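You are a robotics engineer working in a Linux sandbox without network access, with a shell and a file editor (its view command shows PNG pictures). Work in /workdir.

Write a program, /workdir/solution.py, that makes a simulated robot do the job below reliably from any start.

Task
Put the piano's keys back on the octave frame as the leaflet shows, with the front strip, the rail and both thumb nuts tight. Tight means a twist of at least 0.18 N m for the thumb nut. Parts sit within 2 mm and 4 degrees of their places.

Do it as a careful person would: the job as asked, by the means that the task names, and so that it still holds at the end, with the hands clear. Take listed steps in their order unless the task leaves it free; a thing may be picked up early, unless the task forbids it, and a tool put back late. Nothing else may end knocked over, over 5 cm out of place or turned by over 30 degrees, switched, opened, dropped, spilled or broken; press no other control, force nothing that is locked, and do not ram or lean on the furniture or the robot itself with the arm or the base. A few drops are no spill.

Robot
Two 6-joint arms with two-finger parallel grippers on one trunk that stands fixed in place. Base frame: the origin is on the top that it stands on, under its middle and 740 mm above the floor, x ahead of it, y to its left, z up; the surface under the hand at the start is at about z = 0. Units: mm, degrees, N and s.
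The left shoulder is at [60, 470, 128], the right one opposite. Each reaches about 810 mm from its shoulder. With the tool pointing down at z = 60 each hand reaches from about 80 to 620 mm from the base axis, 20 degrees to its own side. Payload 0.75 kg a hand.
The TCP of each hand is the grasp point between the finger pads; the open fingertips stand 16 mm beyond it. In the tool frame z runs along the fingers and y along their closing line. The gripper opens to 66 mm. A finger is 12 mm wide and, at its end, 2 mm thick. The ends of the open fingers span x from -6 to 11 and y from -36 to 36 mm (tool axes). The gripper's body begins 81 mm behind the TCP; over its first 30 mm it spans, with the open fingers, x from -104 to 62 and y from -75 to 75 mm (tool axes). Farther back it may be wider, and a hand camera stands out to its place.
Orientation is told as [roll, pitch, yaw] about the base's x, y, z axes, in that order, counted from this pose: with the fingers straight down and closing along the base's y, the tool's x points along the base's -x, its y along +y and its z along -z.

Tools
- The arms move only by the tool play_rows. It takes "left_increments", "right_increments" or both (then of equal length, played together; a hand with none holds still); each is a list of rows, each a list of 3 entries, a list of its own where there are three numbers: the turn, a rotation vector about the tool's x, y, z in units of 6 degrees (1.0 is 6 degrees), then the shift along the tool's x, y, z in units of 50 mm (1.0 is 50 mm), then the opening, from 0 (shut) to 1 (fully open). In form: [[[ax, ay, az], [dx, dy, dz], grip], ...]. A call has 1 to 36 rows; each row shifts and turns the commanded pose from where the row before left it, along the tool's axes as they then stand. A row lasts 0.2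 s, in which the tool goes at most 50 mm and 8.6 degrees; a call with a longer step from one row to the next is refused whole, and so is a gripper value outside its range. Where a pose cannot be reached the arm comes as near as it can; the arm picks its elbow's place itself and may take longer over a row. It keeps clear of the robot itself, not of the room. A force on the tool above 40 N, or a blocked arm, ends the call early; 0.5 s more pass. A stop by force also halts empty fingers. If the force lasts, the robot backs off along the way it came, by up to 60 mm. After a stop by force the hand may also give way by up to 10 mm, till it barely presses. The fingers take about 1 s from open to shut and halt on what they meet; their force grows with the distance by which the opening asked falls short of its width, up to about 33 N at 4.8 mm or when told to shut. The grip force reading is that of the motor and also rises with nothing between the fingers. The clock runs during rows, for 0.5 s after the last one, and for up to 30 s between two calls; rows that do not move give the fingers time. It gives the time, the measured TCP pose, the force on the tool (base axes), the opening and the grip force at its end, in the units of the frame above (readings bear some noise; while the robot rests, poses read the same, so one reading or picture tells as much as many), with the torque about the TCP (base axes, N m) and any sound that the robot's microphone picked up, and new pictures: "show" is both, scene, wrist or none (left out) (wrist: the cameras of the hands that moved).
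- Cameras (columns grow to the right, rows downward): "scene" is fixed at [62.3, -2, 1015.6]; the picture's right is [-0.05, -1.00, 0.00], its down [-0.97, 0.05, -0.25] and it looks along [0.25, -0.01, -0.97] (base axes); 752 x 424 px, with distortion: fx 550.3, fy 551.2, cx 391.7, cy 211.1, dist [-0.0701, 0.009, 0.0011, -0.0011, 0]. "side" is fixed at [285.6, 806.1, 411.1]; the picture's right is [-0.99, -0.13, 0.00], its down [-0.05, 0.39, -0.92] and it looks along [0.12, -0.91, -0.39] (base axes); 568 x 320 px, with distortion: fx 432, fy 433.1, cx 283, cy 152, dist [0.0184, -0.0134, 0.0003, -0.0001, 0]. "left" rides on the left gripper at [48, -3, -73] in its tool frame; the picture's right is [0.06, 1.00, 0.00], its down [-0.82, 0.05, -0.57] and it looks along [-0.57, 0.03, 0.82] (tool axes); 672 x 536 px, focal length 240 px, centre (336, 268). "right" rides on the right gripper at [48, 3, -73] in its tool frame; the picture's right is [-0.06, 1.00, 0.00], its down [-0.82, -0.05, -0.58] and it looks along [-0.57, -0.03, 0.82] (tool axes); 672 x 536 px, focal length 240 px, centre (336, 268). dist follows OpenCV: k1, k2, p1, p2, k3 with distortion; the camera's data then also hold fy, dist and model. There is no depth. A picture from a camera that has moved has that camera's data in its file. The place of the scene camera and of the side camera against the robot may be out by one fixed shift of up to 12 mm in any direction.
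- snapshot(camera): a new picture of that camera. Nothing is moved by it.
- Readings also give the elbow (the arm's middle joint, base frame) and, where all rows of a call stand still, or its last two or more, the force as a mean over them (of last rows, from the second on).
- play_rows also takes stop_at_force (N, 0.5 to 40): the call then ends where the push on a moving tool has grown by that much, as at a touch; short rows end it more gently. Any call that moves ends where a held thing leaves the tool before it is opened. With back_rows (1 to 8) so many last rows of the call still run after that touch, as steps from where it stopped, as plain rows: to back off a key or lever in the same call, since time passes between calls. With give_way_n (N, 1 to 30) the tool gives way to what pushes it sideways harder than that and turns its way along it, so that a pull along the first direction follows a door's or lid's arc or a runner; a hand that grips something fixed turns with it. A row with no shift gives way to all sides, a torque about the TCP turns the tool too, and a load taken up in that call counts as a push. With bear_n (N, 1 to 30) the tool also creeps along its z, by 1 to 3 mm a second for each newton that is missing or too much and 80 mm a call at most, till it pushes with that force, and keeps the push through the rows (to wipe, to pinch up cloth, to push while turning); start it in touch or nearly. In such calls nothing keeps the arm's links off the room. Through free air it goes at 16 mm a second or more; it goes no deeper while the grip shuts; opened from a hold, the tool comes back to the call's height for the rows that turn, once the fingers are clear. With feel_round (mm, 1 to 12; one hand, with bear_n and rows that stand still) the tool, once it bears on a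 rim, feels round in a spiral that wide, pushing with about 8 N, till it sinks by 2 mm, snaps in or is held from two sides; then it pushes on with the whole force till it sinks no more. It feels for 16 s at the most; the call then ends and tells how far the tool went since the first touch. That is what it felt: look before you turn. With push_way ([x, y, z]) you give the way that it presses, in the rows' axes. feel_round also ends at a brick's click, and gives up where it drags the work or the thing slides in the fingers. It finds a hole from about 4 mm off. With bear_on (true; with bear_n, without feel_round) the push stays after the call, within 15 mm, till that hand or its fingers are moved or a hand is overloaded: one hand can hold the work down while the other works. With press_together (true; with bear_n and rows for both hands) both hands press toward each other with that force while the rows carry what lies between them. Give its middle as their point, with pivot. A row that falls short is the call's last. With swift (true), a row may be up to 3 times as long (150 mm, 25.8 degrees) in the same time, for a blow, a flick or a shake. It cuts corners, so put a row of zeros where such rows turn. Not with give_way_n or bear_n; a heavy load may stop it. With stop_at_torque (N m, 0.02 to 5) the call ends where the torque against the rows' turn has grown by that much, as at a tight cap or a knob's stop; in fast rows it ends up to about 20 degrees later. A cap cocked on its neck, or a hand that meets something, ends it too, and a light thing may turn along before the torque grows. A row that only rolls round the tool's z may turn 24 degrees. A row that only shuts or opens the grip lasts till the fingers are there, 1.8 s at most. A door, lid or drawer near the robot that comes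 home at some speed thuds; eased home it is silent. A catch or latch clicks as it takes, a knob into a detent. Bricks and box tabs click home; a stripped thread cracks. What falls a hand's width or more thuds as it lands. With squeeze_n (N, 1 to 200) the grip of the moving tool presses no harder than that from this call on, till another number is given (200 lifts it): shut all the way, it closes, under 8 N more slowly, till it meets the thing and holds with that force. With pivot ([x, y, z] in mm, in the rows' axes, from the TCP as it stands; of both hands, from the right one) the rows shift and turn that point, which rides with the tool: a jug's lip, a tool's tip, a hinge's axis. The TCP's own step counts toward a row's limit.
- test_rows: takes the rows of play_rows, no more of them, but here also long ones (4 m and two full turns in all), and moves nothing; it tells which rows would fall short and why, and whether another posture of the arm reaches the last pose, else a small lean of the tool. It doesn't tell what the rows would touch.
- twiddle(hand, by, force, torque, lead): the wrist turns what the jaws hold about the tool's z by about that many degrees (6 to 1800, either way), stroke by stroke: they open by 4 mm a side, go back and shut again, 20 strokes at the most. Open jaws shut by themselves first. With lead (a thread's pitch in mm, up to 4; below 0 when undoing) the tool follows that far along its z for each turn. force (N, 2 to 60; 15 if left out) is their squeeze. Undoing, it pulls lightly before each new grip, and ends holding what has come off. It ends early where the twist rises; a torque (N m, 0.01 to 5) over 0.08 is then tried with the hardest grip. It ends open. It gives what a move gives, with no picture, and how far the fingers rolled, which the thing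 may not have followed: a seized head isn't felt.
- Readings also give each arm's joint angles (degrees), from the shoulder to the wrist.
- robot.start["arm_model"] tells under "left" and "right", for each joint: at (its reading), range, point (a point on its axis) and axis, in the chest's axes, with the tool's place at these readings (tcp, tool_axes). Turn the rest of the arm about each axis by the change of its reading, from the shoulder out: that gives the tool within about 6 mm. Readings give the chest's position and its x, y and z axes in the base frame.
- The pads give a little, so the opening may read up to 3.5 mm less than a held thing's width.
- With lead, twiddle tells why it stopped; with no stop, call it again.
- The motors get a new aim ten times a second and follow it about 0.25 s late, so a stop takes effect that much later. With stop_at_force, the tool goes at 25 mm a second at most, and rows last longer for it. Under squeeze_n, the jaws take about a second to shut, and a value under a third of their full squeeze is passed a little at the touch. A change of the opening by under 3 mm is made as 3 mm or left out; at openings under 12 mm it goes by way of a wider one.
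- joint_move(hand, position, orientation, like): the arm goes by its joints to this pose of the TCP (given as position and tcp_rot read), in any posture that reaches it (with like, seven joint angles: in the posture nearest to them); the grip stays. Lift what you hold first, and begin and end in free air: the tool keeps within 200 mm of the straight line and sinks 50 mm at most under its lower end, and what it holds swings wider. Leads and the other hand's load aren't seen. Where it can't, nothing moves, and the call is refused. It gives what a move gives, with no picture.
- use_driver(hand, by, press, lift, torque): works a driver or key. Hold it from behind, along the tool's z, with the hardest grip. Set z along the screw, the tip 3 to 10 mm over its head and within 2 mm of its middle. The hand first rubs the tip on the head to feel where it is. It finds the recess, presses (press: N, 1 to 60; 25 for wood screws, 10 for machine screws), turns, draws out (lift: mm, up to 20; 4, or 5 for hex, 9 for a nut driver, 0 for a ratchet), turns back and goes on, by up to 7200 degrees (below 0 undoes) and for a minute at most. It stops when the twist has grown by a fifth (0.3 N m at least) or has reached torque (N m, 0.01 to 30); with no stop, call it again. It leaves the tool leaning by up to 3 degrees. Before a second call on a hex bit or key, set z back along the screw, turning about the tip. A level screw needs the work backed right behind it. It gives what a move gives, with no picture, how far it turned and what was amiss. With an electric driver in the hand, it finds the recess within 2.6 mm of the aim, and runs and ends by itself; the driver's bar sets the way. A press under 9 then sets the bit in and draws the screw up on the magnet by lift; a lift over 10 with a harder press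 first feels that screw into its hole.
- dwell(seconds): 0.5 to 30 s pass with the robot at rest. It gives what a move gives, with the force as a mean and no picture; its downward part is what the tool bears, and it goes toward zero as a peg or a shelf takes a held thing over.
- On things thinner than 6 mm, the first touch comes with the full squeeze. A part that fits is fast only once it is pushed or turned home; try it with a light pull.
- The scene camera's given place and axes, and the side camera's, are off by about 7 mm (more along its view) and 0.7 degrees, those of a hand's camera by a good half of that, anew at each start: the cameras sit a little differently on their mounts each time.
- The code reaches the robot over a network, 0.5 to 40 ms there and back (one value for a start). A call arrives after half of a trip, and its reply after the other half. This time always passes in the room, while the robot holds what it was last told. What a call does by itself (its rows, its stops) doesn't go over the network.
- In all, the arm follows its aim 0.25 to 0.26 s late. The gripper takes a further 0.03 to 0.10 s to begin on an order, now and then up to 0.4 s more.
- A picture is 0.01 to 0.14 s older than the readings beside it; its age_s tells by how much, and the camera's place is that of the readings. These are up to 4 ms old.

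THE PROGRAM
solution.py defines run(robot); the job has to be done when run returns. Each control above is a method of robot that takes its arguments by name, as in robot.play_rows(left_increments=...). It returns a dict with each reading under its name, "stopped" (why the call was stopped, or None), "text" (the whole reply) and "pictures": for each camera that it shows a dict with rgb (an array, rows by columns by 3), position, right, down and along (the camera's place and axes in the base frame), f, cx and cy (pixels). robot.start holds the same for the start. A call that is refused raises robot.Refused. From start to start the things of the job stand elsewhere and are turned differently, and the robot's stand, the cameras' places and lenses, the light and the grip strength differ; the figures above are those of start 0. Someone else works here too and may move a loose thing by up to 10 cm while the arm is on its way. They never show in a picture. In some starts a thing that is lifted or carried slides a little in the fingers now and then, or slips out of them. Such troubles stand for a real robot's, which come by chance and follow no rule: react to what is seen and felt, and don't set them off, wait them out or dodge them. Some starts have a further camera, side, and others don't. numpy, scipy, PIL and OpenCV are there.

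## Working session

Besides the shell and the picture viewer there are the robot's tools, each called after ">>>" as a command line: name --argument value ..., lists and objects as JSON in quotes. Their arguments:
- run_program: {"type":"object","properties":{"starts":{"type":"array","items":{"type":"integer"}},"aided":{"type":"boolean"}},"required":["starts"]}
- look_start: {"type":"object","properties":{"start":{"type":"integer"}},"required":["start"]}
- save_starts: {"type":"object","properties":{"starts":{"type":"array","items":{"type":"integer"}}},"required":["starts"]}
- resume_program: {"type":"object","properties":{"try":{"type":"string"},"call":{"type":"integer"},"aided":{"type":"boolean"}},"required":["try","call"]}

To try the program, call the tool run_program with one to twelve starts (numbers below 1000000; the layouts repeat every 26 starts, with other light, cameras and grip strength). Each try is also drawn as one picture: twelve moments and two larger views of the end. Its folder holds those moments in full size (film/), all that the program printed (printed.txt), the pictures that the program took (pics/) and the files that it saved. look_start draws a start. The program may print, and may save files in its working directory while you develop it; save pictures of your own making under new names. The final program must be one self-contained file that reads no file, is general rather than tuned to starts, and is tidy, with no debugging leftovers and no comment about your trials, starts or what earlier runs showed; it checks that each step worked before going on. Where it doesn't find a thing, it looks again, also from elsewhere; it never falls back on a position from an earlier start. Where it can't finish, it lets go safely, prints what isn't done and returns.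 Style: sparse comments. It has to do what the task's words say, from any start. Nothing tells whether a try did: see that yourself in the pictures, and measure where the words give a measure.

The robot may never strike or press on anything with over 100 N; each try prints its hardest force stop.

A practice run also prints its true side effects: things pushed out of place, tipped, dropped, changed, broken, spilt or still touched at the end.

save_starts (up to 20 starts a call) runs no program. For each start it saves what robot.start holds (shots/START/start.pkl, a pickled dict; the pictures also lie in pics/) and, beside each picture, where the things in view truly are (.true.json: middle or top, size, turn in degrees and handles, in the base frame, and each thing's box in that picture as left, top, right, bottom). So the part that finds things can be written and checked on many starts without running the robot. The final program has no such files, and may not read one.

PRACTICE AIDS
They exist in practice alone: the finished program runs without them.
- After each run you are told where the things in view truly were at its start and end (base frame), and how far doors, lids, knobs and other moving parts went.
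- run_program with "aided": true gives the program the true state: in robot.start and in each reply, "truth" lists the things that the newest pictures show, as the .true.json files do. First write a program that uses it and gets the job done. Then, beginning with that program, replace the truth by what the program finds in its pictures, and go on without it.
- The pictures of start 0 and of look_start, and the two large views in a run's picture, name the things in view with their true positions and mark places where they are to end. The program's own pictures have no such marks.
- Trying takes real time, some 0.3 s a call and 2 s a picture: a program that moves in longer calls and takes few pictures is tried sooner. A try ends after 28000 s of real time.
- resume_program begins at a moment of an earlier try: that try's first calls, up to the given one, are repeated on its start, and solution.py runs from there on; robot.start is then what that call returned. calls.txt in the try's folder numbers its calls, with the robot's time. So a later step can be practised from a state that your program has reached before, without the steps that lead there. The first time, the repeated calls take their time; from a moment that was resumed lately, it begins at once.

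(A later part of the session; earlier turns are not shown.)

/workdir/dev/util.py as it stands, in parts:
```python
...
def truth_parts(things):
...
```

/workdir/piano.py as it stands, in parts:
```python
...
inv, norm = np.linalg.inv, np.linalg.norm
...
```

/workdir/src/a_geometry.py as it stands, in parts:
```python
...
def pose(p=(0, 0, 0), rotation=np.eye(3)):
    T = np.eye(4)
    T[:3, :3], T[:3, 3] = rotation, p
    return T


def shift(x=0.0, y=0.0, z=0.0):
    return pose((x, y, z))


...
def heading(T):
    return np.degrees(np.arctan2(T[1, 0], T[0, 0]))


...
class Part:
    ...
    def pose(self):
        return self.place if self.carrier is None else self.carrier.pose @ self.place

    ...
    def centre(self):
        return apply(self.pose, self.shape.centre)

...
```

```bash
cd /workdir && cat src/b_arm.py src/c_view.py
```

```text
# ---------------------------------------------------------------- the arms

FINGER_TIP, FULL_GAP = 16.0, 66.0
JOINTS = [0, 1, 3, 4, 5, 6]
EASY_POSTURE = 40, 10, 80, 0, 90, 40
JOINT_MARGIN = np.array([5, 4, 10, 5, 2, 4])
DEAD_BAND = 0.25, 0.55, 0.4, 0.15, 0.15, 0.2


def camera_pose(picture):
    axes = np.array([picture['right'], picture['down'], picture['along']]).T
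    return pose(picture['position'], Rotation.from_matrix(axes).as_matrix())


class Arm:
    """One arm. Poses are true ones: those of the joint readings plus their offsets."""

    def __init__(self, robot, side):
        self.robot, self.side = robot, side
        self.sign = 1 if side == 'left' else -1
        start = robot.start
        model = start['arm_model'][side]
        self.chest = pose(start['chest position'], np.array(start['chest axes']).T)
        self.axes, self.pivots, self.zero, self.limits = (
            np.array(model[key], float)[JOINTS] for key in ('axis', 'point', 'at', 'range'))
        self.axes /= norm(self.axes, axis=1, keepdims=True)
        self.home = pose(model['tcp'], Rotation.from_matrix(np.array(model['tool_axes']).T).as_matrix())
        self.offset = np.zeros(6)
        self.read(start)
        self.command = self.q.copy()
        self.opening = 1.0
        self.read_mount = inv(self.forward(self.q)[0]) @ camera_pose(start['pictures'][side])
        self.mount = self.read_mount
        self.last_seen = self.pose
        # Each joint stops short of its aim by a sag, and by a dead band against its way.
        self.lag = np.c_[np.zeros(6), DEAD_BAND]
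        self.lag_doubt = np.tile(np.diag([0.1, 0.03]), (6, 1, 1))

    def forward(self, q):
        """The tool's pose, and its shift and turn for a degree of each joint."""
        T, axes, pivots = self.chest, [], []
        for axis, pivot, R in zip(self.axes, self.pivots, rotvec(self.axes * (q - self.zero)[:, None])):
            axes.append(T[:3, :3] @ axis)
            pivots.append(apply(T, pivot))
            T = T @ pose(pivot - R @ pivot, R)
        T = T @ self.home
        return T, np.c_[np.radians(np.cross(axes, T[:3, 3] - pivots)), axes].T

    def inverse(self, goal, q):
        q = np.array(q, float)
        for _ in range(40):
            T, J = self.forward(q)
            step = np.linalg.solve(J, np.r_[goal[:3, 3] - T[:3, 3], angles(goal @ inv(T))])
            size = abs(step).max()
            q += step * min(1, 15 / max(size, 1e-9))
            if size < 1e-3:
                return q
        return None

    def read(self, reply):
        R = Rotation.from_euler('xyz', reply[self.side + '_tcp_rot'], degrees=True).as_matrix()
        q = np.array(reply[self.side + '_joint angles'])[JOINTS]
        fine = self.inverse(pose(reply[self.side + '_position'], R) @ DOWN, q)
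        self.q = q if fine is None else fine
        self.gap = reply[self.side + '_finger_gap']

    @property
    def pose(self):
        return self.forward(self.q + self.offset)[0]

    def reach(self, goal, spare=0.0):
        """The joint readings that put the tool at this pose, or None."""
        q = self.inverse(goal, EASY_POSTURE)
        if q is None:
            return None
        q = (q - self.offset + 180) % 360 - 180
        room = np.minimum(q - self.limits[:, 0], self.limits[:, 1] - q)
        return q if (room > JOINT_MARGIN + spare).all() else None

    def move(self, *goals, step=30, **how):
        """Takes the tool along straight lines through these poses."""
        path = [self.q]
        for goal in goals:
            first, last = path[-1], self.reach(goal)
            if last is None:
                raise Trouble(f'the {self.side} arm cannot reach {goal[:3, 3].round()}')
            start = self.forward(first + self.offset)[0][:3, 3]
            count = int(max(norm(goal[:3, 3] - start) / step, norm(last - first) / 10)) + 1
            for t in np.arange(1, count + 1) / count:
                q = first + t * (last - first) + self.offset
                T = pose(start + t * (goal[:3, 3] - start), self.forward(q)[0][:3, :3])
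                straight = self.inverse(T, q)
                path.append((q if straight is None else straight) - self.offset)
        return self.follow(path[1:], **how)

    def follow(self, path, touching=False, **how):
        """Aims beyond each posture of the path by the joints' lag, and learns that lag."""
        start, way, aims = self.q, np.zeros(6), []
        for before, q in zip([start] + path, path):
            way = np.clip(way + (q - before) / 0.05, -1, 1)
            aims.append(q + self.lag[:, 0] + self.lag[:, 1] * way)
        reply = self.play(aims + aims[-1:], **how)
        self.lag_doubt += np.diag([1e-3 + (norm(self.q - start) / 60) ** 2, 1e-4])
        if not touching:
            h = np.c_[np.ones(6), way]
            surprise = self.command - self.q - (h * self.lag).sum(1)
            spread = np.einsum('jab,jb->ja', self.lag_doubt, h)
            gain = spread / ((h * spread).sum(1, keepdims=True) + 0.006) * (abs(way[:, None]) == 1)
            self.lag += gain * surprise[:, None]
            self.lag[:, 1] = self.lag[:, 1].clip(0.03, 1.2)
            self.lag_doubt -= gain[:, :, None] * spread[:, None]
        return reply

    def play(self, aims, opening=None, **how):
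        self.opening = self.opening if opening is None else opening
        rows, T = [], self.forward(self.command)[0]
        for aim in aims:
            goal = self.forward(aim)[0]
            parts = int(max(norm(angles(inv(T) @ goal)) / 8.4, norm(goal[:3, 3] - T[:3, 3]) / 48)) + 1
            for left in range(parts, 0, -1):
                step = inv(T) @ goal
                turning, shifting = angles(step) / left, step[:3, 3] / left
                rows.append([(turning / 6).tolist(), (shifting / 50).tolist(), self.opening])
                T = T @ pose(shifting, rotvec(turning))
        for i in range(0, len(rows), 36):
            reply = self.robot.play_rows(**{self.side + '_increments': rows[i:i + 36]}, **how)
            self.read(reply)
            if reply['stopped'] or 'out of reach' in reply['text']:
                self.command = self.q.copy()
                raise Trouble(f'the {self.side} arm stopped: {reply["stopped"] or "out of reach"}')
        self.command = aims[-1]
        return reply

    def steer(self, point, aside, yaw, drop=0.0):
        """A small step down. The wrist alone, whose joints stick least, adds a shift of the
        point and a turn about it."""
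        tool, J = self.forward(self.q + self.offset)
        moves = J[:3] + np.radians(np.cross(J[3:].T, point - tool[:3, 3])).T
        step = np.linalg.solve(J, [0, 0, -drop, 0, 0, 0])
        step[3:] += np.linalg.solve(np.vstack([moves[:2], J[5]])[:, 3:], [*aside[:2], yaw])
        count = int(abs(drop) / 4) + 1
        self.play([self.command + step * (i + 1) / count for i in range(count)])

    def set_fingers(self, gap):
        self.play([self.command] * 2, opening=gap / FULL_GAP)


# ---------------------------------------------------------------- pictures

# The outline of a finger as its camera sees it: (x, y beyond the pad, z) in the tool's axes.
FINGER = np.array([(-36, 12, -70), (-36, 8.5, -50), (0.1, -0.1, 15.2), (10.1, 0.2, 16.2),
                   (18, 23.4, -29.5), (25, 23.4, -40), (25, 300, -40), (-36, 300, -70)])
FINGER_EDGES = np.array([(FINGER[3], (15, 14.5, -12)), (FINGER[2], FINGER[3]), ((-6, 1.6, -1), FINGER[2])])


class View:
    def __init__(self, arm, picture):
        self.arm = arm
        q = arm.inverse(camera_pose(picture) @ inv(arm.read_mount), arm.q)
        if q is not None:
            arm.q = q
        self.T = arm.pose @ arm.mount
        self.f, self.middle = picture['f'], np.array([picture['cx'] - 0.5, picture['cy'] + 0.2])
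        rgb = picture['rgb'].astype(np.float32)
        self.size = np.array(rgb.shape[1::-1])
        self.log = np.log(cv2.GaussianBlur(rgb, (0, 0), 0.7) + 25)
        self.light = cv2.GaussianBlur((rgb / 255) ** 1.5, (0, 0), 0.7)
        self.gap = arm.gap
        self.mask_fingers()

    def mask_fingers(self):
        mask = np.zeros(self.size[::-1], np.uint8)
        for s in (-1, 1):
            finger = (FINGER + [0, self.gap / 2, 0]) * [1, s, 1]
            outline = self.project(finger, self.arm.mount)[0].astype(np.int32)
            cv2.fillPoly(mask, [outline], 1)
        mask[[0, -1]] = mask[:, [0, -1]] = 1
        self.clear = cv2.dilate(mask, np.ones((7, 7), np.uint8)) == 0

    def without(self, things):
        """This view with the things blanked out."""
        mask = self.clear.astype(np.uint8)
        for thing in things:
            camera = inv(thing.pose) @ self.T
            for uv, depth in (self.project(points, camera) for points in thing.shape.solids):
                if (depth > 10).any():
                    cv2.fillConvexPoly(mask, cv2.convexHull(uv[depth > 10].astype(np.int32)), 0)
        other = copy.copy(self)
        other.clear = mask > 0
        return other

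    def project(self, points, T=None):
        c = apply(inv(self.T if T is None else T), points)
        return self.middle + self.f * c[:, :2] / np.maximum(c[:, 2:], 1), c[:, 2]

    def shows(self, uv):
        x, y = np.clip(uv, 0, self.size - 1).astype(int).T
        return self.clear[y, x]

    def rays(self, uv):
        return np.c_[(uv - self.middle) / self.f, np.ones(len(uv))] @ self.T[:3, :3].T

    def colours(self, points):
        """The colour at each point of a grid, and whether it is in sight."""
        uv = self.project(points.reshape(-1, 3))[0]
        spots = uv.reshape(*points.shape[:2], 2).clip(-9, 9999).astype(np.float32)
        return cv2.remap(self.log, spots, None, cv2.INTER_LINEAR), self.shows(uv).reshape(points.shape[:2])

    def likeness(self, points, name):
        colours, shown = self.colours(points)
        off = colours - COLOURS[PAINT[name]]
        hue, light = PAINTS[name][3:]
        distance = ((off[..., ::2] - off[..., 1:2]) ** 2).sum(2) / hue ** 2 + (off.mean(2) / light) ** 2
        return (shown / (1 + (distance / 7) ** 2)).astype(np.float32)

    def outline(self, points, ways, T=None):
        """Pixels, edge normals, depths, pixels per mm, and how a point's shift moves its edge."""
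        T = self.T if T is None else T
        uv, depth = self.project(points, T)
        along = (self.project(points + 0.1 * ways, T)[0] - uv) / 0.1
        scale = norm(along, axis=1) + 1e-9
        normal = along[:, ::-1] * [1, -1] / scale[:, None]
        slope = np.c_[self.f * normal, -(normal * (uv - self.middle)).sum(1)] @ T[:3, :3].T
        return uv, normal, depth, scale, slope / np.maximum(depth, 1)[:, None]

    def gradients(self, image, uv, normal, steps):
        spots = (uv[:, None] + steps[:, None] * normal[:, None]
                 + np.array([-1.5, 0, 1.5])[:, None, None, None] * (normal[:, ::-1] * [1, -1])[:, None])
        spots = spots.reshape(3 * len(uv), -1, 2).astype(np.float32)
        values = cv2.remap(image, spots, None, cv2.INTER_LINEAR, borderMode=cv2.BORDER_REPLICATE)
        values = values.reshape(3, len(uv), -1, 3).mean(0)
        return values[:, 2:] - values[:, :-2]

    def edge_scores(self, uv, normal, paint_a, paint_b, steps):
        """How much the inner steps along each normal look like an edge from paint b to paint a."""
        hue = np.eye(3) - 0.7 / 3
        seen = self.gradients(self.log, uv, normal, steps) @ hue
        expected = (COLOURS[paint_a] - COLOURS[paint_b]) @ hue
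        score = np.einsum('nkc,nc->nk', seen, expected / norm(expected, axis=1, keepdims=True))
        return score * np.maximum(score, 0) / (norm(seen, axis=2) + 1e-4)

    def find_edges(self, uv, normal, paint_a, paint_b, reach):
        """How far along its normal each edge lies, and how clear it is."""
        steps, each = np.arange(-reach - 1.5, reach + 1.6, 0.5), np.arange(len(uv))
        score = self.edge_scores(uv, normal, paint_a, paint_b, steps)
        seen = self.gradients(self.light, uv, normal, steps)
        steps = steps[1:-1]
        k = (score * np.exp(-0.5 * (steps / reach) ** 2))[:, 2:-2].argmax(1) + 2
        strength = score[each, k]
        peak = np.einsum('nkc,nc->nk', seen, seen[each, k])
        for _ in range(2):
            k = k + (peak[each, k + 1] > peak[each, k]) - (peak[each, k - 1] > peak[each, k])
            k = np.clip(k, 1, len(steps) - 2)
        a, b, c = (peak[each, k + i] for i in (-1, 0, 1))
        found = steps[k] + 0.5 * np.clip(0.5 * (a - c) / np.minimum(a - 2 * b + c, -1e-12), -1, 1)
        return found, np.clip((strength - 0.015) / 0.06, 0, 1)

    def rough_step(self, uv, normal, paint_a, paint_b, J, doubt, reach=40):
        """Samples the doubt for the step that brings the most edges near their like."""
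        scores = self.edge_scores(uv, normal, paint_a, paint_b, np.arange(-reach - 1, reach + 2))
        scores = np.tanh(scores / 0.2).astype(np.float32)
        scores[:, [0, -1]] = 0
        root = np.linalg.cholesky(doubt)
        draws = np.random.default_rng(0).normal(size=(1200, len(doubt)))
        draws[0] = 0
        best, each = draws[:1], np.arange(len(uv))[:, None]
        for spread, blur in ((1.5, 2.5), (0.5, 1.8), (0.2, 1.2), (0.08, 0.8)):
            tries = best[np.arange(len(draws)) % len(best)] + spread * draws
            k = np.clip(np.round(J @ root @ tries.T).astype(int) + reach, 0, 2 * reach)
            smooth = cv2.GaussianBlur(scores, (15, 1), blur)
            merit = smooth[each, k].mean(0) / (1 + (tries ** 2).sum(1) / 150)
            best = tries[np.argsort(-merit)[:12]]
        return root @ best[0]


def solve_edges(J, found, weight, prior, sofar, reach):
    """Robust least squares for the step that moves the model's edges onto the found ones."""
    step = np.zeros(J.shape[1])
    noise = max(1.2, reach / 2)
    for i in range(7):
        width = max(0.5, reach / 1.5 / 1.3 ** i)
        w = weight / (1 + ((found - J @ step) / width) ** 2) ** 2 / noise ** 2
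        information = J.T @ (J * w[:, None]) + prior
        step = np.linalg.solve(information, J.T @ (w * found) - prior @ sofar)
    return step, information, (abs(found - J @ step) < 1) * (weight > 0.1)


def twist_columns(slope, points, centre):
    return np.c_[slope, np.radians(np.cross(points - centre, slope))]


def calibrate_mount(view):
    """Finds where the camera sits on its hand, from the fingertips against the table."""
    points, ways = [], []
    for s in (-1, 1):
        for a, b in (FINGER_EDGES + [0, view.gap / 2, 0]) * [1, s, 1]:
            points.append(a + np.linspace(0.2, 0.8, 10)[:, None] * (b - a))
            ways.append(np.tile(s * (b - a) / norm(b - a), (10, 1)))
    points, ways = np.vstack(points), np.vstack(ways)
    start = view.arm.read_mount
    blue = view.log[..., 2] - 0.7 * view.log[..., 0]
    normal = view.outline(points, ways, start)[1]
    tries = np.mgrid[-13:13:21j, -13:13:21j, -13:13:21j].reshape(3, -1).T
    uv = view.project((points - tries[:, None]).reshape(-1, 3), start)[0].reshape(len(tries), -1, 2)
    outside, inside = (blue[tuple(np.round(uv + d * normal).astype(int).T[::-1])] for d in (3, -3))
    x = np.r_[tries[(outside - inside).mean(0).argmax()], 0, 0, 0]
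    prior = np.diag(np.array([4, 4, 4, 0.35, 0.35, 0.35]) ** -2.0) * 0.1
    table, finger = (np.full(len(points), PAINT[name]) for name in ('table', 'finger'))
    for reach in (5, 3, 2):
        mount = nudged(start, x, start[:3, 3])
        uv, normal, _, _, slope = view.outline(points, ways, mount)
        found, weight = view.find_edges(uv, normal, table, finger, reach)
        J = -twist_columns(slope, points, mount[:3, 3])
        step, _, good = solve_edges(J, found, weight, prior, x, reach)
        x += step
    if good.mean() < 0.7:
        return False
    view.arm.mount = nudged(start, x, start[:3, 3])
    return True
```

```bash
cd /workdir && cat src/d_scene.py src/e_search.py
```

```text
# ---------------------------------------------------------------- the model of the scene

# How far a part may be from where it is believed: shifts and turns in its carrier's axes.
LYING = 3, 3, 0.1, 0.05, 0.05, 2
SEATED = 0.3, 0.3, 0.3, 0.2, 0.2, 0.15
HELD = 3, 0.6, 1.5, 0.7, 2, 0.5
ANYHOW = 3, 3, 4, 3, 3, 2
GOOD_MATCH = 0.6


class Scene:
    def __init__(self, arms):
        self.arms = arms
        self.frame = Part('frame', shift(x=300))
        self.mat, self.green = None, np.zeros((0, 2))
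        self.parts = []
        # Covariance of both arms' joint offsets and of the frame's x, y and heading.
        self.doubt = np.diag(np.array([1, 1, 1, 3, 3, 3] * 2 + [100, 100, 30.0]) ** 2)

    def missing(self, kind):
        return STOCK[kind] > sum(p.kind == kind for p in self.parts)

    def on_mat(self, points, margin=0.0):
        if self.mat is None:
            return np.ones(len(points), bool)
        place, half = self.mat
        return (abs(apply(inv(place), points)[:, :2]) < half + margin).all(1)

    def cast(self, view, uv, things):
        """Depth, paint and thing (-1 for the ground) at these pixels."""
        eye, rays = view.T[:3, 3], view.rays(uv)
        fall = np.maximum(-rays[:, 2], 1e-3)
        mat = self.on_mat(eye + rays * ((eye[2] - MAT_TOP) / fall)[:, None])
        depth = (eye[2] - MAT_TOP * mat + 0.5) / fall
        paint, owner = np.where(mat, PAINT['mat'], PAINT['table']), np.full(len(uv), -1)
        for i, thing in enumerate(things):
            d, p = thing.shape.cast(thing.pose, eye, rays)
            nearer = d < depth
            depth[nearer], paint[nearer], owner[nearer] = d[nearer], p[nearer], i
        return depth, paint, owner

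    def edges(self, view, things):
        """Points on the edges that the picture should show."""
        poses = [thing.pose for thing in things]
        points = np.vstack([apply(T, t.shape.points) for t, T in zip(things, poses)])
        ways = np.vstack([t.shape.ways @ T[:3, :3].T for t, T in zip(things, poses)])
        owner = np.repeat(np.arange(len(things)), [len(t.shape.lots) for t in things])
        lots = np.concatenate([t.shape.lots for t in things])
        uv, normal, depth, scale, slope = view.outline(points, ways)
        k = np.flatnonzero((depth > 20) & view.shows(uv) & (scale > 0.2) & (lots < scale * 0.3))
        spots = uv[k] + np.array([0.3, -0.3, 1.7, -1.7])[:, None, None] * normal[k]
        met, paint, _ = (a.reshape(4, -1) for a in self.cast(view, spots.reshape(-1, 2), things))
        shown = ((abs(met[:2].min(0) - depth[k]) < 0.012 * depth[k])
                 & (paint[0] != paint[1]) & (paint[:2] == paint[2:]).all(0))
        k = k[shown]
        return points[k], slope[k], owner[k], (uv[k], normal[k], paint[0, shown], paint[1, shown])

    def things_for(self, view):
        return [self.frame] + [p for p in self.parts if p.carrier in (None, self.frame, view.arm)]

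    def fit(self, view, free=None, things=None, frame_shift=(0, 0, 0), rough=True, learn=True):
        """Moves the arm's offsets and the things until their edges lie on the picture's. Those in
        free may move by as much as it gives. Returns how well each thing in sight matches, 0 to 1."""
        arm, frame, free = view.arm, self.frame, free or {}
        things = things or self.things_for(view)
        own = slice(0, 6) if arm is self.arms[0] else slice(6, 12)
        moved = inv(arm.last_seen) @ arm.pose
        doubt = self.doubt + np.diag([0] * 12 + [0.05, 0.05, 0.002])
        doubt[own, own] += np.eye(6) * (0.002 + (norm(moved[:3, 3]) + 3 * norm(angles(moved))) / 3e3)
        spreads = [free.get(p, {None: LYING, frame: SEATED, arm: HELD}[p.carrier]) for p in things[1:]]
        doubt = block_diag(doubt, np.diag(np.ravel(spreads) ** 2))
        prior, x = inv(doubt), np.zeros(len(doubt))
        offsets, places = [a.offset for a in self.arms], [t.place for t in things]
        standing = np.array([thing.carrier is not arm for thing in things])

        def assume(x):
            for a, offset, change in zip(self.arms, offsets, (x[:6], x[6:12])):
                a.offset = offset + change
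            twists = np.r_[x[12:14], 0, 0, 0, x[14:]].reshape(-1, 6)
            for thing, place, twist in zip(things, places, twists):
                thing.place = nudged(place, twist, apply(place, thing.shape.centre))
            view.T = arm.pose @ arm.mount

        def linearised():
            assume(x)
            points, slope, owner, edges = self.edges(view, things)
            tool, joints = arm.forward(arm.q + arm.offset)
            J = np.zeros((len(points), len(x)))
            J[:, own] = -twist_columns(slope, points, tool[:3, 3]) @ joints * standing[owner, None]
            crosswise = np.zeros(len(points), bool)
            for i, thing in enumerate(things):
                k = owner == i
                crosswise[k] = np.greater(*abs(slope[k] @ thing.pose[:3, :3]).T[[0, 1]])
                if thing is frame or thing.carrier is frame:
                    J[k, 12:15] = twist_columns(slope[k], points[k], frame.centre)[:, [0, 1, 5]]
                if i:
                    axes = thing.carrier.pose[:3, :3] if thing.carrier else np.eye(3)
                    J[k, 9 + 6 * i:15 + 6 * i] = (
                        twist_columns(slope[k], points[k], thing.centre) @ block_diag(axes, axes))
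            return J, owner, crosswise, edges

        x[12:15] = frame_shift
        for i in [0] * rough + [things.index(part) for part in free]:
            J, owner, _, edges = linearised()
            k = np.flatnonzero(owner == i if i else standing[owner])
            k, block = k[::len(k) // 400 + 1], slice(9 + 6 * i if i else 0, 15 + 6 * i)
            if len(k) > 10:
                x[block] += view.rough_step(*(e[k] for e in edges), J[k, block], doubt[block, block])
        for reach in (6, 4, 2.5, 2):
            J, owner, crosswise, edges = linearised()
            if len(J) < 12:
                assume(0 * x)
                return {}
            step, information, good = solve_edges(J, *view.find_edges(*edges, reach), prior, x, reach)
            x += step
        assume(x)
        match = {}
        for i, thing in enumerate(things):
            if (owner == i).sum() >= 12:
                ends = good[(owner == i) & crosswise]
                match[thing] = min(good[owner == i].mean(), 0.2 + (ends.sum() + 1) / (len(ends) + 1))
        if good[standing[owner]].sum() < 0.45 * standing[owner].sum():
            x[:15] = 0
            match = {thing: share * (thing.carrier is arm) for thing, share in match.items()}
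            assume(x)
        elif learn:
            self.doubt, arm.last_seen = inv(information)[:15, :15], arm.pose
        for thing, place in zip(things[1:], places[1:]):
            if match.get(thing, 0) < GOOD_MATCH or (thing.carrier is frame and thing not in free):
                thing.place = place
        return match


# ---------------------------------------------------------------- finding things

CELL = 2.5
DEBUG=0
STOCK = {**dict.fromkeys(WHITES, 1), 'black': 5, 'nut': 2, 'rail': 1, 'strip': 1}


def level_grid(centre, half, z):
    y, x = np.mgrid[-half:half + 1, -half:half + 1] * CELL
    return np.dstack([x + centre[0], y + centre[1], z + 0 * x])


def resting(shape, roll=0.0):
    """The pose in which a shape lies on z = 0, its middle over the origin."""
    T = turn(x=roll) @ pose(-shape.centre)
    return shift(z=-min(apply(T, shape.points)[:, 2].min(), apply(T, [0, 0, 0])[2])) @ T


def proposals(view, solids, ground, headings, count, radius=340):
    """Poses, best first, at which the two main paints of these (shape, pose) show from above."""
    half = int(max(norm(apply(T, shape.points)[:, :2], axis=1).max() for shape, T in solids) / CELL) + 5
    eye = np.array([0, 0, 1e5])
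    rays = (level_grid((0, 0), half, 0).reshape(-1, 3) - eye) / 1e5
    depths, paints = np.array([shape.cast(T, eye, rays) for shape, T in solids]).transpose(1, 0, 2)
    heights = (1e5 - depths.min(0)).reshape(2 * half + 1, -1)
    paints = np.where(heights > 0, paints[depths.argmin(0), np.arange(len(rays))].reshape(heights.shape), -1)
    centre, layers = view.T[:2, 3] + view.T[:2, 2] * radius / 4, []
    areas = np.bincount(paints[paints >= 0].astype(int))
    for paint in [p for p in np.argsort(-areas)[:2] if areas[p] > 0.12 * areas.max()]:
        inside = (paints == paint).astype(np.float32)
        ring = cv2.dilate(inside, np.ones((9, 9))) - cv2.dilate(inside, np.ones((3, 3)))
        z = ground + np.median(heights[inside > 0])
        likeness = view.likeness(level_grid(centre, int(radius / CELL), z), list(PAINTS)[paint])
        layers.append((likeness, inside / inside.sum() - 0.8 * ring / ring.sum()))
    scores = []
    for angle in headings:
        M = cv2.getRotationMatrix2D((half, half), -angle, 1)
        maps = [cv2.filter2D(likeness, -1, cv2.warpAffine(kernel, M, kernel.shape),
                             borderType=cv2.BORDER_CONSTANT) for likeness, kernel in layers]
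        scores.append(np.prod(np.maximum(maps, 0), 0) ** (1 / len(maps)))
    best, which = np.max(scores, 0), np.argmax(scores, 0)
    grid = level_grid(centre, int(radius / CELL), ground)
    for _ in range(count):
        at = np.unravel_index(best.argmax(), best.shape)
        if best[at] < 0.38:
            return
        T = pose(grid[at]) @ turn(z=headings[which[at]])
        if DEBUG: print('   prop',round(best[at],2),T[:2,3].round(),heading(T).round())
        yield T.copy()
        best[(abs(apply(inv(T), grid)[..., :2]) < [half * CELL / 2, 11]).all(2)] = 0


def dot_note(view, T):
    """Which white key lies at this pose: told by its dot and by where its head sits on the tail."""
    x, y = np.mgrid[-5:5:7j, -5:5:7j]
    white = np.median(view.colours(apply(T, np.dstack([x - 148, y, 19.8 + 0 * x])))[0], (0, 1))
    across = np.linspace(-20, 20, 41)
    x, y = np.meshgrid(np.linspace(-157, -139, 7), across)
    head = view.likeness(apply(T, np.dstack([x, y, 19.8 + 0 * x])), 'white').mean(1)
    middle = across[np.convolve(head, np.hanning(31), 'same').argmax()]
    r, a = np.mgrid[2:7:6j, 0:6.1:20j]
    dot = np.dstack([DOT_X + r * np.cos(a), middle + r * np.sin(a), 19.8 + 0 * r])
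    tint = view.colours(apply(T, dot))[0].mean((0, 1)) - white
    costs = {}
    for note in WHITES:
        expected = COLOURS[PAINT[note]] - COLOURS[PAINT['white']]
        a, b = (np.r_[c - c.mean(), 0.3 * c.mean()] for c in (tint, expected))
        costs[note] = (norm(a / (norm(a) + 1e-6) - b / norm(b)) / 0.15) ** 2 + ((middle - HEAD_Y[note]) / 2) ** 2
    return min(costs, key=costs.get)


def find_frame(scene, view):
    frame = scene.frame
    seated = [p for p in scene.parts if p.carrier is frame]
    solids = [(frame.shape, np.eye(4))] + [(p.shape, p.place) for p in seated]
    for T in proposals(view, solids, 0, np.arange(-60, 61, 3), 3):
        moved = np.r_[T[:2, 3] - frame.pose[:2, 3], heading(T) - heading(frame.pose)]
        if scene.fit(view, things=[frame] + seated, frame_shift=moved, rough=False).get(frame, 0) > 0.5:
            return True
    return False


def find_mat(scene, view):
    """Widens the mat's rectangle to the green that this picture shows."""
    grid = level_grid(view.T[:2, 3], 160, MAT_TOP)
    green = cv2.blur(view.likeness(grid, 'mat'), (3, 3)) > 0.5
    green = cv2.morphologyEx(green.astype(np.uint8), cv2.MORPH_OPEN, np.ones((5, 5)))
    scene.green = np.vstack([scene.green, grid[green > 0][:, :2]])
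    if len(scene.green) > 500:
        centre, size, angle = cv2.minAreaRect(scene.green.astype(np.float32))
        quarter = round(angle / 90)
        scene.mat = shift(*centre) @ turn(z=angle - 90 * quarter), np.roll(size, quarter) / 2


def find_parts(scene, view, radius=340):
    """Adds the missing parts that this picture shows."""
    for model in ('D', 'black', 'nut', 'rail', 'strip'):
        kinds = WHITES if model == 'D' else [model]
        shape = SHAPES[model]
        rest = resting(shape)
        headings = np.arange(0, {'nut': 1, 'rail': 180, 'strip': 180}.get(model, 360), 4)
        if not any(map(scene.missing, kinds)):
            continue
        for T in proposals(view.without(scene.things_for(view)), [(shape, rest)], MAT_TOP, headings, 9, radius):
            if not scene.on_mat(T[None, :3, 3] + [80, 0, 0], 110)[0]:
                continue
            if not scene.on_mat(T[None, :3, 3], 5)[0]:
                eye = view.T[:3, 3]
                T[:3, 3] += (T[:3, 3] - eye) * MAT_TOP / (eye[2] - MAT_TOP - shape.high[2])
                T[2, 3] = 0
            part = confirmed(scene, view, Part(model, T @ rest))
            if part and scene.missing(part.kind):
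                scene.parts.append(part)
            if not any(map(scene.missing, kinds)):
                break


def confirmed(scene, view, part):
    """The fitted part, if most of it is in sight and its edges and colours are there."""
    things, shape = scene.things_for(view), part.shape
    along = np.linspace(-0.53, 0.53, 24)[:, None] * (shape.high - shape.low) * [1, 0, 0]
    spine = shape.centre * [1, 1, 1.8] + along
    if not view.without(things).shows(view.project(apply(part.pose, spine))[0]).mean() > 0.7:
        return None
    for _ in range(2 if part.kind in WHITES else 1):
        if part.kind in WHITES:
            part = Part(dot_note(view, part.pose), part.pose)
        share = scene.fit(view, {part: LYING}, things + [part], rough=False, learn=False).get(part, 0)
    uv = view.project(apply(part.pose, spine))[0]
    depth, paint, owner = scene.cast(view, uv, things + [part])
    points, own = (view.T[:3, 3] + view.rays(uv) * depth[:, None])[None], owner == len(things)
    colours = [view.likeness(points[:, own & (paint == p)], list(PAINTS)[p]).mean()
               for p in set(paint[own]) if (paint[own] == p).sum() > 4]
    if DEBUG: print('     admit',part.kind,round(share,2),np.round(colours,2),view.shows(uv).all())
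    if share > GOOD_MATCH and view.shows(uv[[0, -1]]).any() and colours and min(colours) > 0.45:
        return part
```

```bash
cd /workdir; cat dev/util.py; cat dev/t4.py; cat solution.py
```

```text
import sys,pickle,glob,types,json,time;sys.path.insert(0,'/workdir')
import piano
from piano import *
np.set_printoptions(precision=2,suppress=True,linewidth=200)
DOT=dict(zip(['red','orange','yellow','green','blue','purple','pink'],'CDEFGAB'))
def truth_parts(things):
    out=[]
    for t in things:
        n=t['name'];T=pose([*t['centre'][:2],12])@turn(z=t['yaw']+90)
        if n=='octave frame': T[2,3]=0;k='frame'
        elif 'dot' in n: k=DOT[n.split('-')[0]];T=T@shift(85.5,-HEAD_Y[k])
        else: k={'black piano key':'black','key rail':'rail','front strip':'strip','thumb nut':'nut'}[n]
        if k=='black': T=T@shift(59.2)
        if k in('rail','strip'): T=T@turn(z=90)
        out.append(Part(k,T))
    return out
def draw(scene,v,S=1.5,things=None):
    im=(np.exp(v.log)-25)[...,::-1].clip(0,255);im[~v.clear]=im[~v.clear]*.8+[0,0,40];im=cv2.resize(im.astype('u1'),None,fx=S,fy=S,interpolation=cv2.INTER_CUBIC)
    pts,sl,own,(uv,n,pa,pb)=scene.edges(v,things or scene.things_for(v))
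    if len(uv):
        d,w=v.find_edges(uv,n,pa,pb,2)
        for p,ok in zip(uv,(abs(d)<1)&(w>.1)): cv2.circle(im,tuple(np.round((p+.5)*S*8-4).astype(int)),7,(255,255,0) if ok else (255,0,255),-1,cv2.LINE_AA,3)
    return im
def sheet(ims,cols,f='/workdir/tmp/a.jpg'):
    ims=list(ims)
    while len(ims)%cols: ims.append(ims[0]*0)
    cv2.imwrite(f,np.vstack([np.hstack(ims[i:i+cols]) for i in range(0,len(ims),cols)]),[1,88])
from util import *
ims=[];import os;piano.DEBUG=int(os.environ.get("D",0))
for f in sorted(glob.glob('runs/011_*/log.pkl')):
    st,out=pickle.load(open(f,'rb'));sid=f.split('start')[1].split('/')[0]
    if len(sys.argv)>1 and sid not in sys.argv[1:]: continue
    arms=[Arm(types.SimpleNamespace(start=st),s) for s in('left','right')];sc=Scene(arms)
    th=truth_parts(json.load(open(f'shots/{sid}/pics/000_scene.true.json'))['things']);F0=th[0].pose
    for a in arms: a.read(out[0]);calibrate_mount(View(a,out[0]['pictures'][a.side]))
    for k in(3,4,2):
      for a in arms:
        a.read(out[k]);v=View(a,out[k]['pictures'][a.side]);t=time.time();n=len(sc.parts)
        ok=find_frame(sc,v) if k==3 else sc.fit(v).get(sc.frame,0)
        find_mat(sc,v);find_parts(sc,v)
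        print(sid,k,a.side[0],ok and round(float(ok),1),' '.join(p.kind[:2] for p in sc.parts[n:]),round(time.time()-t,1),end=' | ')
        if k>2: ims.append(draw(sc,v,1)[:300])
    C=F0@inv(sc.frame.pose);err=[min(norm(apply(C,p.centre)-t.centre) for t in th if t.kind==p.kind) for p in sc.parts if any(t.kind==p.kind for t in th)]
    print('\n   missing',[k for k in STOCK if sc.missing(k)],'frame off',sc.frame.centre-th[0].centre,round(heading(C),1),'errs',np.round(err).astype(int),'mat',(inv(sc.frame.pose)@sc.mat[0])[:2,3],sc.mat[1])
sheet(ims[:12],2)
import sys,pickle; sys.path.insert(0,'/workdir')
from piano import *
np.set_printoptions(precision=1,suppress=True,linewidth=200,floatmode='fixed')
def run(robot):
    L,a=[Arm(robot,s) for s in('left','right')];log=[];rng=np.random.default_rng(1)
    L.move(shift(220,330,200)@DOWN);a.move(shift(300,-270,200)@DOWN)
    P=np.array([(-85,0,20),(80,0,20)]);R={}
    for rep in range(4):
      for mode in('wrist','wrist+comp','wrist+slow','cart'):
        G=shift(290+rng.normal()*10,-20+rng.normal()*20,60)@turn(z=-3)
        a.move(shift(290,-150,165)@DOWN,shift(z=105)@G@DOWN,step=45)
        a.move(shift(z=90)@G@DOWN,step=8);res=[]
        for k in range(10):
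            T,J=a.forward(a.q);goal=G@DOWN;p=apply(T,P);e=apply(goal,P)-p;res.append(np.r_[e[0,:2],e[1,1],angles(goal@inv(T))[:2]])
            Jp=[J[:3]+np.radians(np.cross(J[3:].T,x-T[:3,3])).T for x in p]
            A=np.array([Jp[0][0],Jp[0][1],Jp[1][1]]);b=res[-1][:3]
            dz=np.linalg.solve(J,[0,0,-2,0,0,0]);dq=np.zeros(6);kw={}
            if mode=='cart': dq=np.linalg.solve(J,np.r_[b[0],(b[1]+b[2])/2,0,0,0,np.degrees((b[1]-b[2])/165)])
            else: dq[3:]=np.linalg.solve(A[:,3:],b)*.9
            c=a.command+dz+dq
            if k==0: c[0]=a.q[0]+a.lag[0,0]
            if mode=='wrist+comp':
                need=a.lag[:,0]+.7*a.lag[:,1]*np.sign(dq+dz)-(a.command-a.q)
                c[3:]+=np.where((need*(dq+dz)>0)&(abs(dq)>.1),need,0)[3:]
            if mode=='wrist+slow': kw=dict(stop_at_force=35)
            q0=a.q;c0=a.command;a.play([c],**kw);log.append((mode,k,q0,c0,a.q,c,res[-1]))
        R.setdefault(mode,[]).append(res)
    for m,r in R.items():
        r=np.array(r);print(m,'back',np.sqrt((r[...,:2]**2).sum(2).mean(0)),'front',np.sqrt((r[:,3:,2]**2).mean()).round(2),'max',np.hypot(r[:,3:,0],r[:,3:,1]).max().round(1),'tilt',abs(r[:,-1,3:]).max().round(1))
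    pickle.dump(log,open('log.pkl','wb'))
```

View /workdir/start0/pics/000_scene.png

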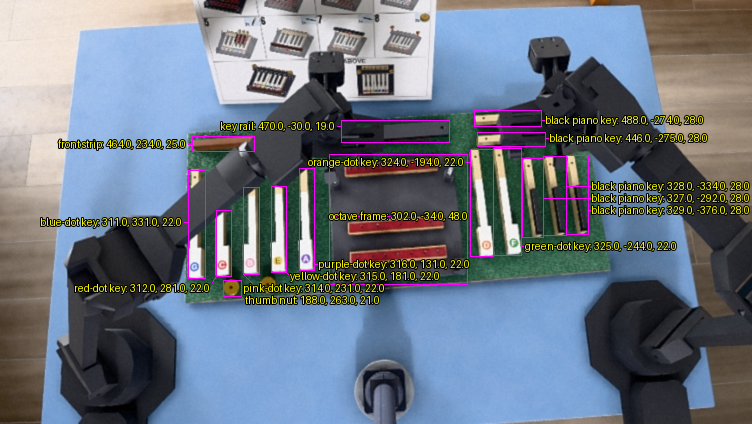

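```bash
cd /workdir && ls runs runs/006* runs/006*/pics runs/007*/pics | head -100; cat shots/0/pics/000_scene.true.json | head -c 2500
```

```text
runs:
002_start1
004_start0
005_start0
006_start0
007_start0
008_start0
009_start0
010_start3
011_start1
011_start11
011_start12
011_start13
011_start17
011_start2
011_start5
011_start9
012_start0
012_start13
012_start3
012_start9
013_start0
013_start13
014_start0
014_start13
014_start9

runs/006_start0:
calls.txt
film
film.png
log.pkl
pics
printed.txt
solution.py

runs/006_start0/pics:
000_left.json
000_left.png
000_right.json
000_right.png
000_scene.json
000_scene.png
000_side.json
000_side.png
004_right.json
004_right.png
006_right.json
006_right.png
008_right.json
008_right.png
010_right.json
010_right.png
013_right.json
013_right.png
015_right.json
015_right.png
018_right.json
018_right.png
020_right.json
020_right.png
022_right.json
022_right.png
025_right.json
025_right.png
027_right.json
027_right.png
030_right.json
030_right.png
032_right.json
032_right.png
034_right.json
034_right.png
037_right.json
037_right.png
039_right.json
039_right.png
043_left.json
043_left.png
045_left.json
045_left.png
047_left.json
047_left.png
050_left.json
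050_left.png
056_right.json
056_right.png
058_right.json
058_right.png
061_right.json
061_right.png
063_right.json
063_right.png
068_right.json
068_right.png
070_right.json
070_right.png
073_right.json
073_right.png
075_right.json
{"time_s": 0.0, "things": [{"name": "octave frame", "centre": [302.0, -34.0, 48.0], "size": [236.0, 228.0, 71.0], "yaw": -89.0, "tilt": 0, "foot_top_z": [12.0, 83.0], "box": [329, 154, 467, 284]}, {"name": "red-dot key", "centre": [312.0, 281.0, 22.0], "size": [22.0, 200.0, 20.0], "yaw": -89.0, "tilt": 0, "foot_top_z": [12.0, 32.0], "box": [216, 210, 231, 276]}, {"name": "black piano key", "centre": [327.0, -292.0, 28.0], "size": [12.0, 148.0, 32.0], "yaw": -89.0, "tilt": 0, "foot_top_z": [12.0, 44.0], "box": [522, 158, 543, 237]}, {"name": "orange-dot key", "centre": [324.0, -194.0, 22.0], "size": [22.0, 200.0, 20.0], "yaw": -89.0, "tilt": 0, "foot_top_z": [12.0, 32.0], "box": [470, 149, 493, 256]}, {"name": "black piano key", "centre": [328.0, -334.0, 28.0], "size": [12.0, 148.0, 32.0], "yaw": -89.0, "tilt": 0, "foot_top_z": [12.0, 44.0], "box": [543, 156, 566, 235]}, {"name": "yellow-dot key", "centre": [315.0, 181.0, 22.0], "size": [22.0, 200.0, 20.0], "yaw": -89.0, "tilt": 0, "foot_top_z": [12.0, 32.0], "box": [271, 186, 286, 272]}, {"name": "green-dot key", "centre": [325.0, -244.0, 22.0], "size": [22.0, 200.0, 20.0], "yaw": -89.0, "tilt": 0, "foot_top_z": [12.0, 32.0], "box": [493, 148, 521, 255]}, {"name": "black piano key", "centre": [329.0, -376.0, 28.0], "size": [12.0, 148.0, 32.0], "yaw": -89.0, "tilt": 0, "foot_top_z": [12.0, 44.0], "box": [566, 155, 588, 234]}, {"name": "blue-dot key", "centre": [311.0, 331.0, 22.0], "size": [22.0, 200.0, 20.0], "yaw": -89.0, "tilt": 0, "foot_top_z": [12.0, 32.0], "box": [188, 170, 205, 278]}, {"name":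 "black piano key", "centre": [446.0, -275.0, 28.0], "size": [12.0, 148.0, 32.0], "yaw": 1.0, "tilt": 0, "foot_top_z": [12.0, 44.0], "box": [477, 132, 545, 146]}, {"name": "purple-dot key", "centre": [316.0, 131.0, 22.0], "size": [22.0, 200.0, 20.0], "yaw": -89.0, "tilt": 0, "foot_top_z": [12.0, 32.0], "box": [299, 168, 314, 270]}, {"name": "black piano key", "centre": [488.0, -274.0, 28.0], "size": [12.0, 148.0, 32.0], "yaw": 1.0, "tilt": 0, "foot_top_z": [12.0, 44.0], "box": [474, 110, 541, 126]}, {"name": "pink-dot key", "centre": [314.0, 231.0, 22.0], "size": [23.0, 200.0, 20.0], "yaw": -89.0, "tilt": 0, "foot_top_z": [12.0, 32.0], "box": [243, 187, 259, 274]}, {"name": "front strip", "centre": [464.0, 234.0, 25.0], "size": [212.0, 12.0, 26.0], "yaw": -89.0, "tilt": 0, "foot_top_z": [12.0, 38.0], "box": [192, 136, 254, 151]}, {"name": "key rail", "centre": [470.0, -30.0, 19.0], "size": [232.0, 28.0, 14.0], "
```

```bash
cd /workdir && cat > dev/t6.py <<'EOF'
from util import *
for sid in range(26):
    th=truth_parts(json.load(open(f'shots/{sid}/pics/000_scene.true.json'))['things']);F=th[0].pose
    s=' '.join(f"{p.kind[:2]}({(inv(F)@p.pose@shift(*p.shape.centre))[0,3]:.0f},{(inv(F)@p.pose@shift(*p.shape.centre))[1,3]:.0f},{heading(inv(F)@p.pose):.0f})" for p in sorted(th[1:],key=lambda p:-p.centre[1]))
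    print(sid,F[:2,3],round(heading(F)),s)
EOF
python dev/t6.py
```

```text
0 [302. -34.] 1 G(15,365,-0) C(15,315,-0) nu(-109,299,-0) st(167,265,90) B(17,265,-0) E(17,215,-0) A(17,165,-0) ra(168,1,90) D(19,-160,-0) F(19,-210,-0) bl(182,-243,90) bl(140,-243,90) bl(21,-258,-0) bl(21,-300,-0) bl(21,-342,-0)
1 [302. -30.] -3 G(20,366,-0) C(20,315,-0) nu(-106,301,-0) B(19,265,-0) st(169,265,90) E(19,215,-0) A(19,165,-0) ra(168,-0,90) D(17,-159,-0) F(18,-209,-0) bl(137,-244,90) bl(179,-244,90) bl(19,-257,-0) bl(18,-299,-0) bl(18,-342,-0)
2 [303. -20.] -1 G(19,364,0) C(19,314,0) nu(-106,300,0) B(18,264,0) st(168,265,90) E(19,214,0) A(19,164,0) ra(168,-0,90) D(18,-160,0) F(18,-210,0) bl(138,-245,90) bl(180,-245,90) bl(20,-258,0) bl(19,-300,0) bl(19,-342,0)
3 [311.  25.] -1 G(18,364,0) C(18,314,0) nu(-118,312,-40) B(17,264,0) st(167,265,90) E(17,214,0) A(18,164,0) ra(168,-0,90) D(18,-160,0) F(18,-210,0) bl(138,-244,90) bl(180,-244,90) bl(20,-258,0) bl(19,-300,0) bl(19,-342,0)
4 [289.   2.] -3 G(21,365,-0) C(21,315,-0) nu(-105,300,-0) B(20,264,-0) st(170,263,90) E(20,214,-0) A(24,149,-3) ra(168,-1,90) D(17,-160,-0) F(17,-210,-0) bl(137,-245,90) bl(179,-246,90) bl(18,-258,-0) bl(17,-301,-0) bl(17,-343,-0)
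5 [299.  -1.] -4 G(18,365,0) C(18,315,0) nu(-107,299,0) B(18,265,0) st(168,265,90) E(18,215,0) A(19,165,0) ra(168,-0,90) D(19,-160,0) F(19,-210,0) bl(139,-244,90) bl(181,-244,90) bl(20,-258,0) bl(20,-300,0) bl(20,-342,0)
6 [289. -13.] -5 G(17,365,0) C(18,315,0) nu(-108,300,0) B(17,264,0) st(167,266,90) E(17,215,0) A(18,165,0) ra(169,1,90) D(19,-160,0) F(19,-210,0) bl(140,-244,90) bl(182,-243,90) bl(21,-258,0) bl(20,-300,0) bl(21,-342,0)
7 [290.  23.] -3 G(21,365,-0) C(21,315,-0) nu(-105,301,-0) B(20,264,-0) st(170,263,90) E(20,214,-0) A(19,164,-0) ra(168,-1,90) D(16,-160,-0) F(16,-210,-0) bl(136,-245,90) bl(178,-245,90) bl(17,-258,-0) bl(17,-301,-0) bl(16,-343,-0)
8 [300. -32.] -2 G(18,365,-0) C(31,311,5) nu(-107,300,-0) B(19,265,-0) st(169,265,90) E(19,215,-0) A(18,165,-0) ra(168,-0,90) D(18,-160,-0) F(18,-210,-0) bl(138,-244,90) bl(180,-244,90) bl(19,-258,-0) bl(19,-301,-0) bl(19,-343,-0)
9 [301. -18.] -3 G(14,365,-0) C(15,315,-0) nu(-110,299,-0) B(15,265,-0) st(165,266,90) E(16,215,-0) A(16,165,-0) ra(167,1,90) D(19,-160,-0) F(19,-210,-0) bl(140,-243,91) bl(182,-243,91) bl(21,-258,1) bl(21,-300,1) bl(22,-342,1)
10 [294.  91.] -3 G(21,365,-0) C(21,315,-0) nu(-105,301,-0) B(19,264,-0) st(169,263,90) E(19,215,-0) A(18,165,-0) ra(167,-1,90) D(16,-160,-0) F(16,-210,-0) bl(136,-245,90) bl(178,-245,90) bl(17,-258,-0) bl(16,-301,-0) bl(16,-343,-0)
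11 [288. -24.] 1 G(18,365,-0) C(18,315,-0) nu(-107,300,-0) st(169,264,90) B(19,265,-0) E(18,215,-0) A(18,165,-0) ra(168,-1,90) D(18,-160,-0) F(18,-210,-0) bl(180,-244,90) bl(138,-244,90) bl(20,-258,-0) bl(19,-300,-0) bl(19,-342,-0)
12 [298.  -1.] -2 G(22,384,14) C(18,315,-0) nu(-108,299,-0) B(18,265,-0) st(168,265,90) E(19,215,-0) A(18,165,-0) ra(168,-0,90) D(19,-160,-0) F(18,-210,-0) bl(139,-244,90) bl(181,-244,90) bl(20,-258,-0) bl(20,-301,-0) bl(20,-343,-0)
13 [266.  24.] -6 G(17,365,0) C(17,316,0) nu(-108,299,0) B(17,265,0) st(167,266,90) E(18,215,0) A(18,165,0) ra(168,1,90) D(19,-160,0) F(19,-210,0) bl(139,-244,90) bl(20,-258,0) bl(181,-243,90) bl(20,-300,0) bl(21,-342,0)
14 [299. -21.] -4 G(18,365,0) C(18,315,0) nu(-107,300,0) B(18,265,0) st(168,265,90) E(18,215,0) A(18,165,0) ra(168,1,90) D(18,-160,0) F(19,-210,0) bl(138,-244,90) bl(180,-244,90) bl(20,-258,0) bl(20,-300,0) bl(20,-342,0)
15 [300.  20.] 1 G(17,366,-0) C(18,316,-0) nu(-118,306,157) st(168,265,90) B(18,266,-0) E(18,216,-0) A(18,166,-0) ra(168,1,90) D(18,-159,-0) F(18,-209,-0) bl(180,-243,90) bl(138,-243,90) bl(20,-257,-0) bl(19,-299,-0) bl(19,-341,-0)
16 [279.  58.] -5 G(18,365,0) C(19,316,0) nu(-107,301,0) B(18,266,0) st(168,266,90) E(18,215,0) A(18,165,0) ra(168,1,90) D(18,-160,0) F(17,-209,0) bl(138,-244,90) bl(180,-243,90) bl(19,-257,0) bl(18,-300,0) bl(19,-342,0)
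17 [287. -19.] 1 G(19,365,-0) C(19,315,-0) nu(-106,300,-0) st(186,263,-90) B(19,265,-0) E(19,215,-0) A(19,165,-0) ra(168,0,90) D(18,-160,-0) F(18,-210,-0) bl(180,-244,90) bl(138,-244,90) bl(19,-258,-0) bl(19,-300,-0) bl(19,-342,-0)
18 [299. -22.] -3 G(20,365,-0) C(21,315,-0) nu(-124,300,-95) B(20,264,-0) st(169,263,90) E(20,214,-0) A(19,164,-0) ra(168,-1,90) D(17,-160,-0) F(17,-210,-0) bl(137,-245,90) bl(179,-245,90) bl(18,-258,-0) bl(18,-300,-0) bl(17,-343,-0)
19 [293.  87.] -3 G(20,366,-0) C(20,315,-0) nu(-105,301,-0) B(20,265,-0) st(169,264,90) E(20,215,-0) A(19,165,-0) ra(168,-1,90) D(17,-160,-0) F(17,-209,-0) bl(136,-244,90) bl(178,-245,90) bl(18,-257,-0) bl(17,-300,-0) bl(17,-342,-0)
20 [297.   0.] -1 G(20,365,0) C(19,315,0) nu(-105,301,0) B(19,265,0) st(169,265,90) E(19,215,0) A(19,165,0) ra(168,-0,90) D(18,-160,0) F(18,-210,0) bl(137,-245,90) bl(179,-244,90) bl(19,-258,0) bl(18,-300,0) bl(18,-342,0)
21 [310. -21.] 2 G(19,365,0) C(19,315,0) nu(-107,300,0) st(168,264,90) B(18,265,0) E(18,214,0) A(19,164,0) ra(168,-1,90) D(18,-161,0) F(19,-211,0) bl(181,-244,90) bl(139,-245,90) bl(19,-259,0) bl(20,-301,0) bl(19,-343,0)
22 [293.  -4.] 2 G(18,366,0) C(18,316,0) nu(-108,300,0) st(167,265,90) B(17,266,0) E(18,216,0) A(18,165,0) ra(168,0,90) D(17,-160,0) F(18,-210,0) bl(180,-243,90) bl(138,-244,90) bl(19,-258,0) bl(19,-300,0) bl(19,-342,0)
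23 [303. -12.] -1 G(20,364,0) C(20,314,0) nu(-105,300,0) B(19,264,0) st(169,264,90) E(19,214,0) A(19,164,0) ra(168,-1,90) D(18,-161,0) F(18,-211,0) bl(137,-245,90) bl(179,-245,90) bl(19,-259,0) bl(18,-301,0) bl(18,-343,0)
24 [289.  -1.] -2 G(19,365,-0) C(19,315,-0) nu(-106,300,-0) B(19,265,-0) st(169,264,90) E(19,215,-0) A(18,165,-0) ra(168,-0,90) D(18,-159,-0) F(17,-210,-0) bl(138,-244,90) bl(179,-245,90) bl(18,-258,-0) bl(18,-300,-0) bl(18,-342,-0)
25 [292.  12.] -2 G(19,365,-0) C(19,315,-0) nu(-106,300,-0) B(19,265,-0) st(169,264,90) E(19,215,-0) A(18,165,-0) ra(168,-1,90) D(18,-160,-0) F(17,-211,-0) bl(137,-245,90) bl(179,-245,90) bl(18,-259,-0) bl(18,-301,-0) bl(18,-343,-0)
```

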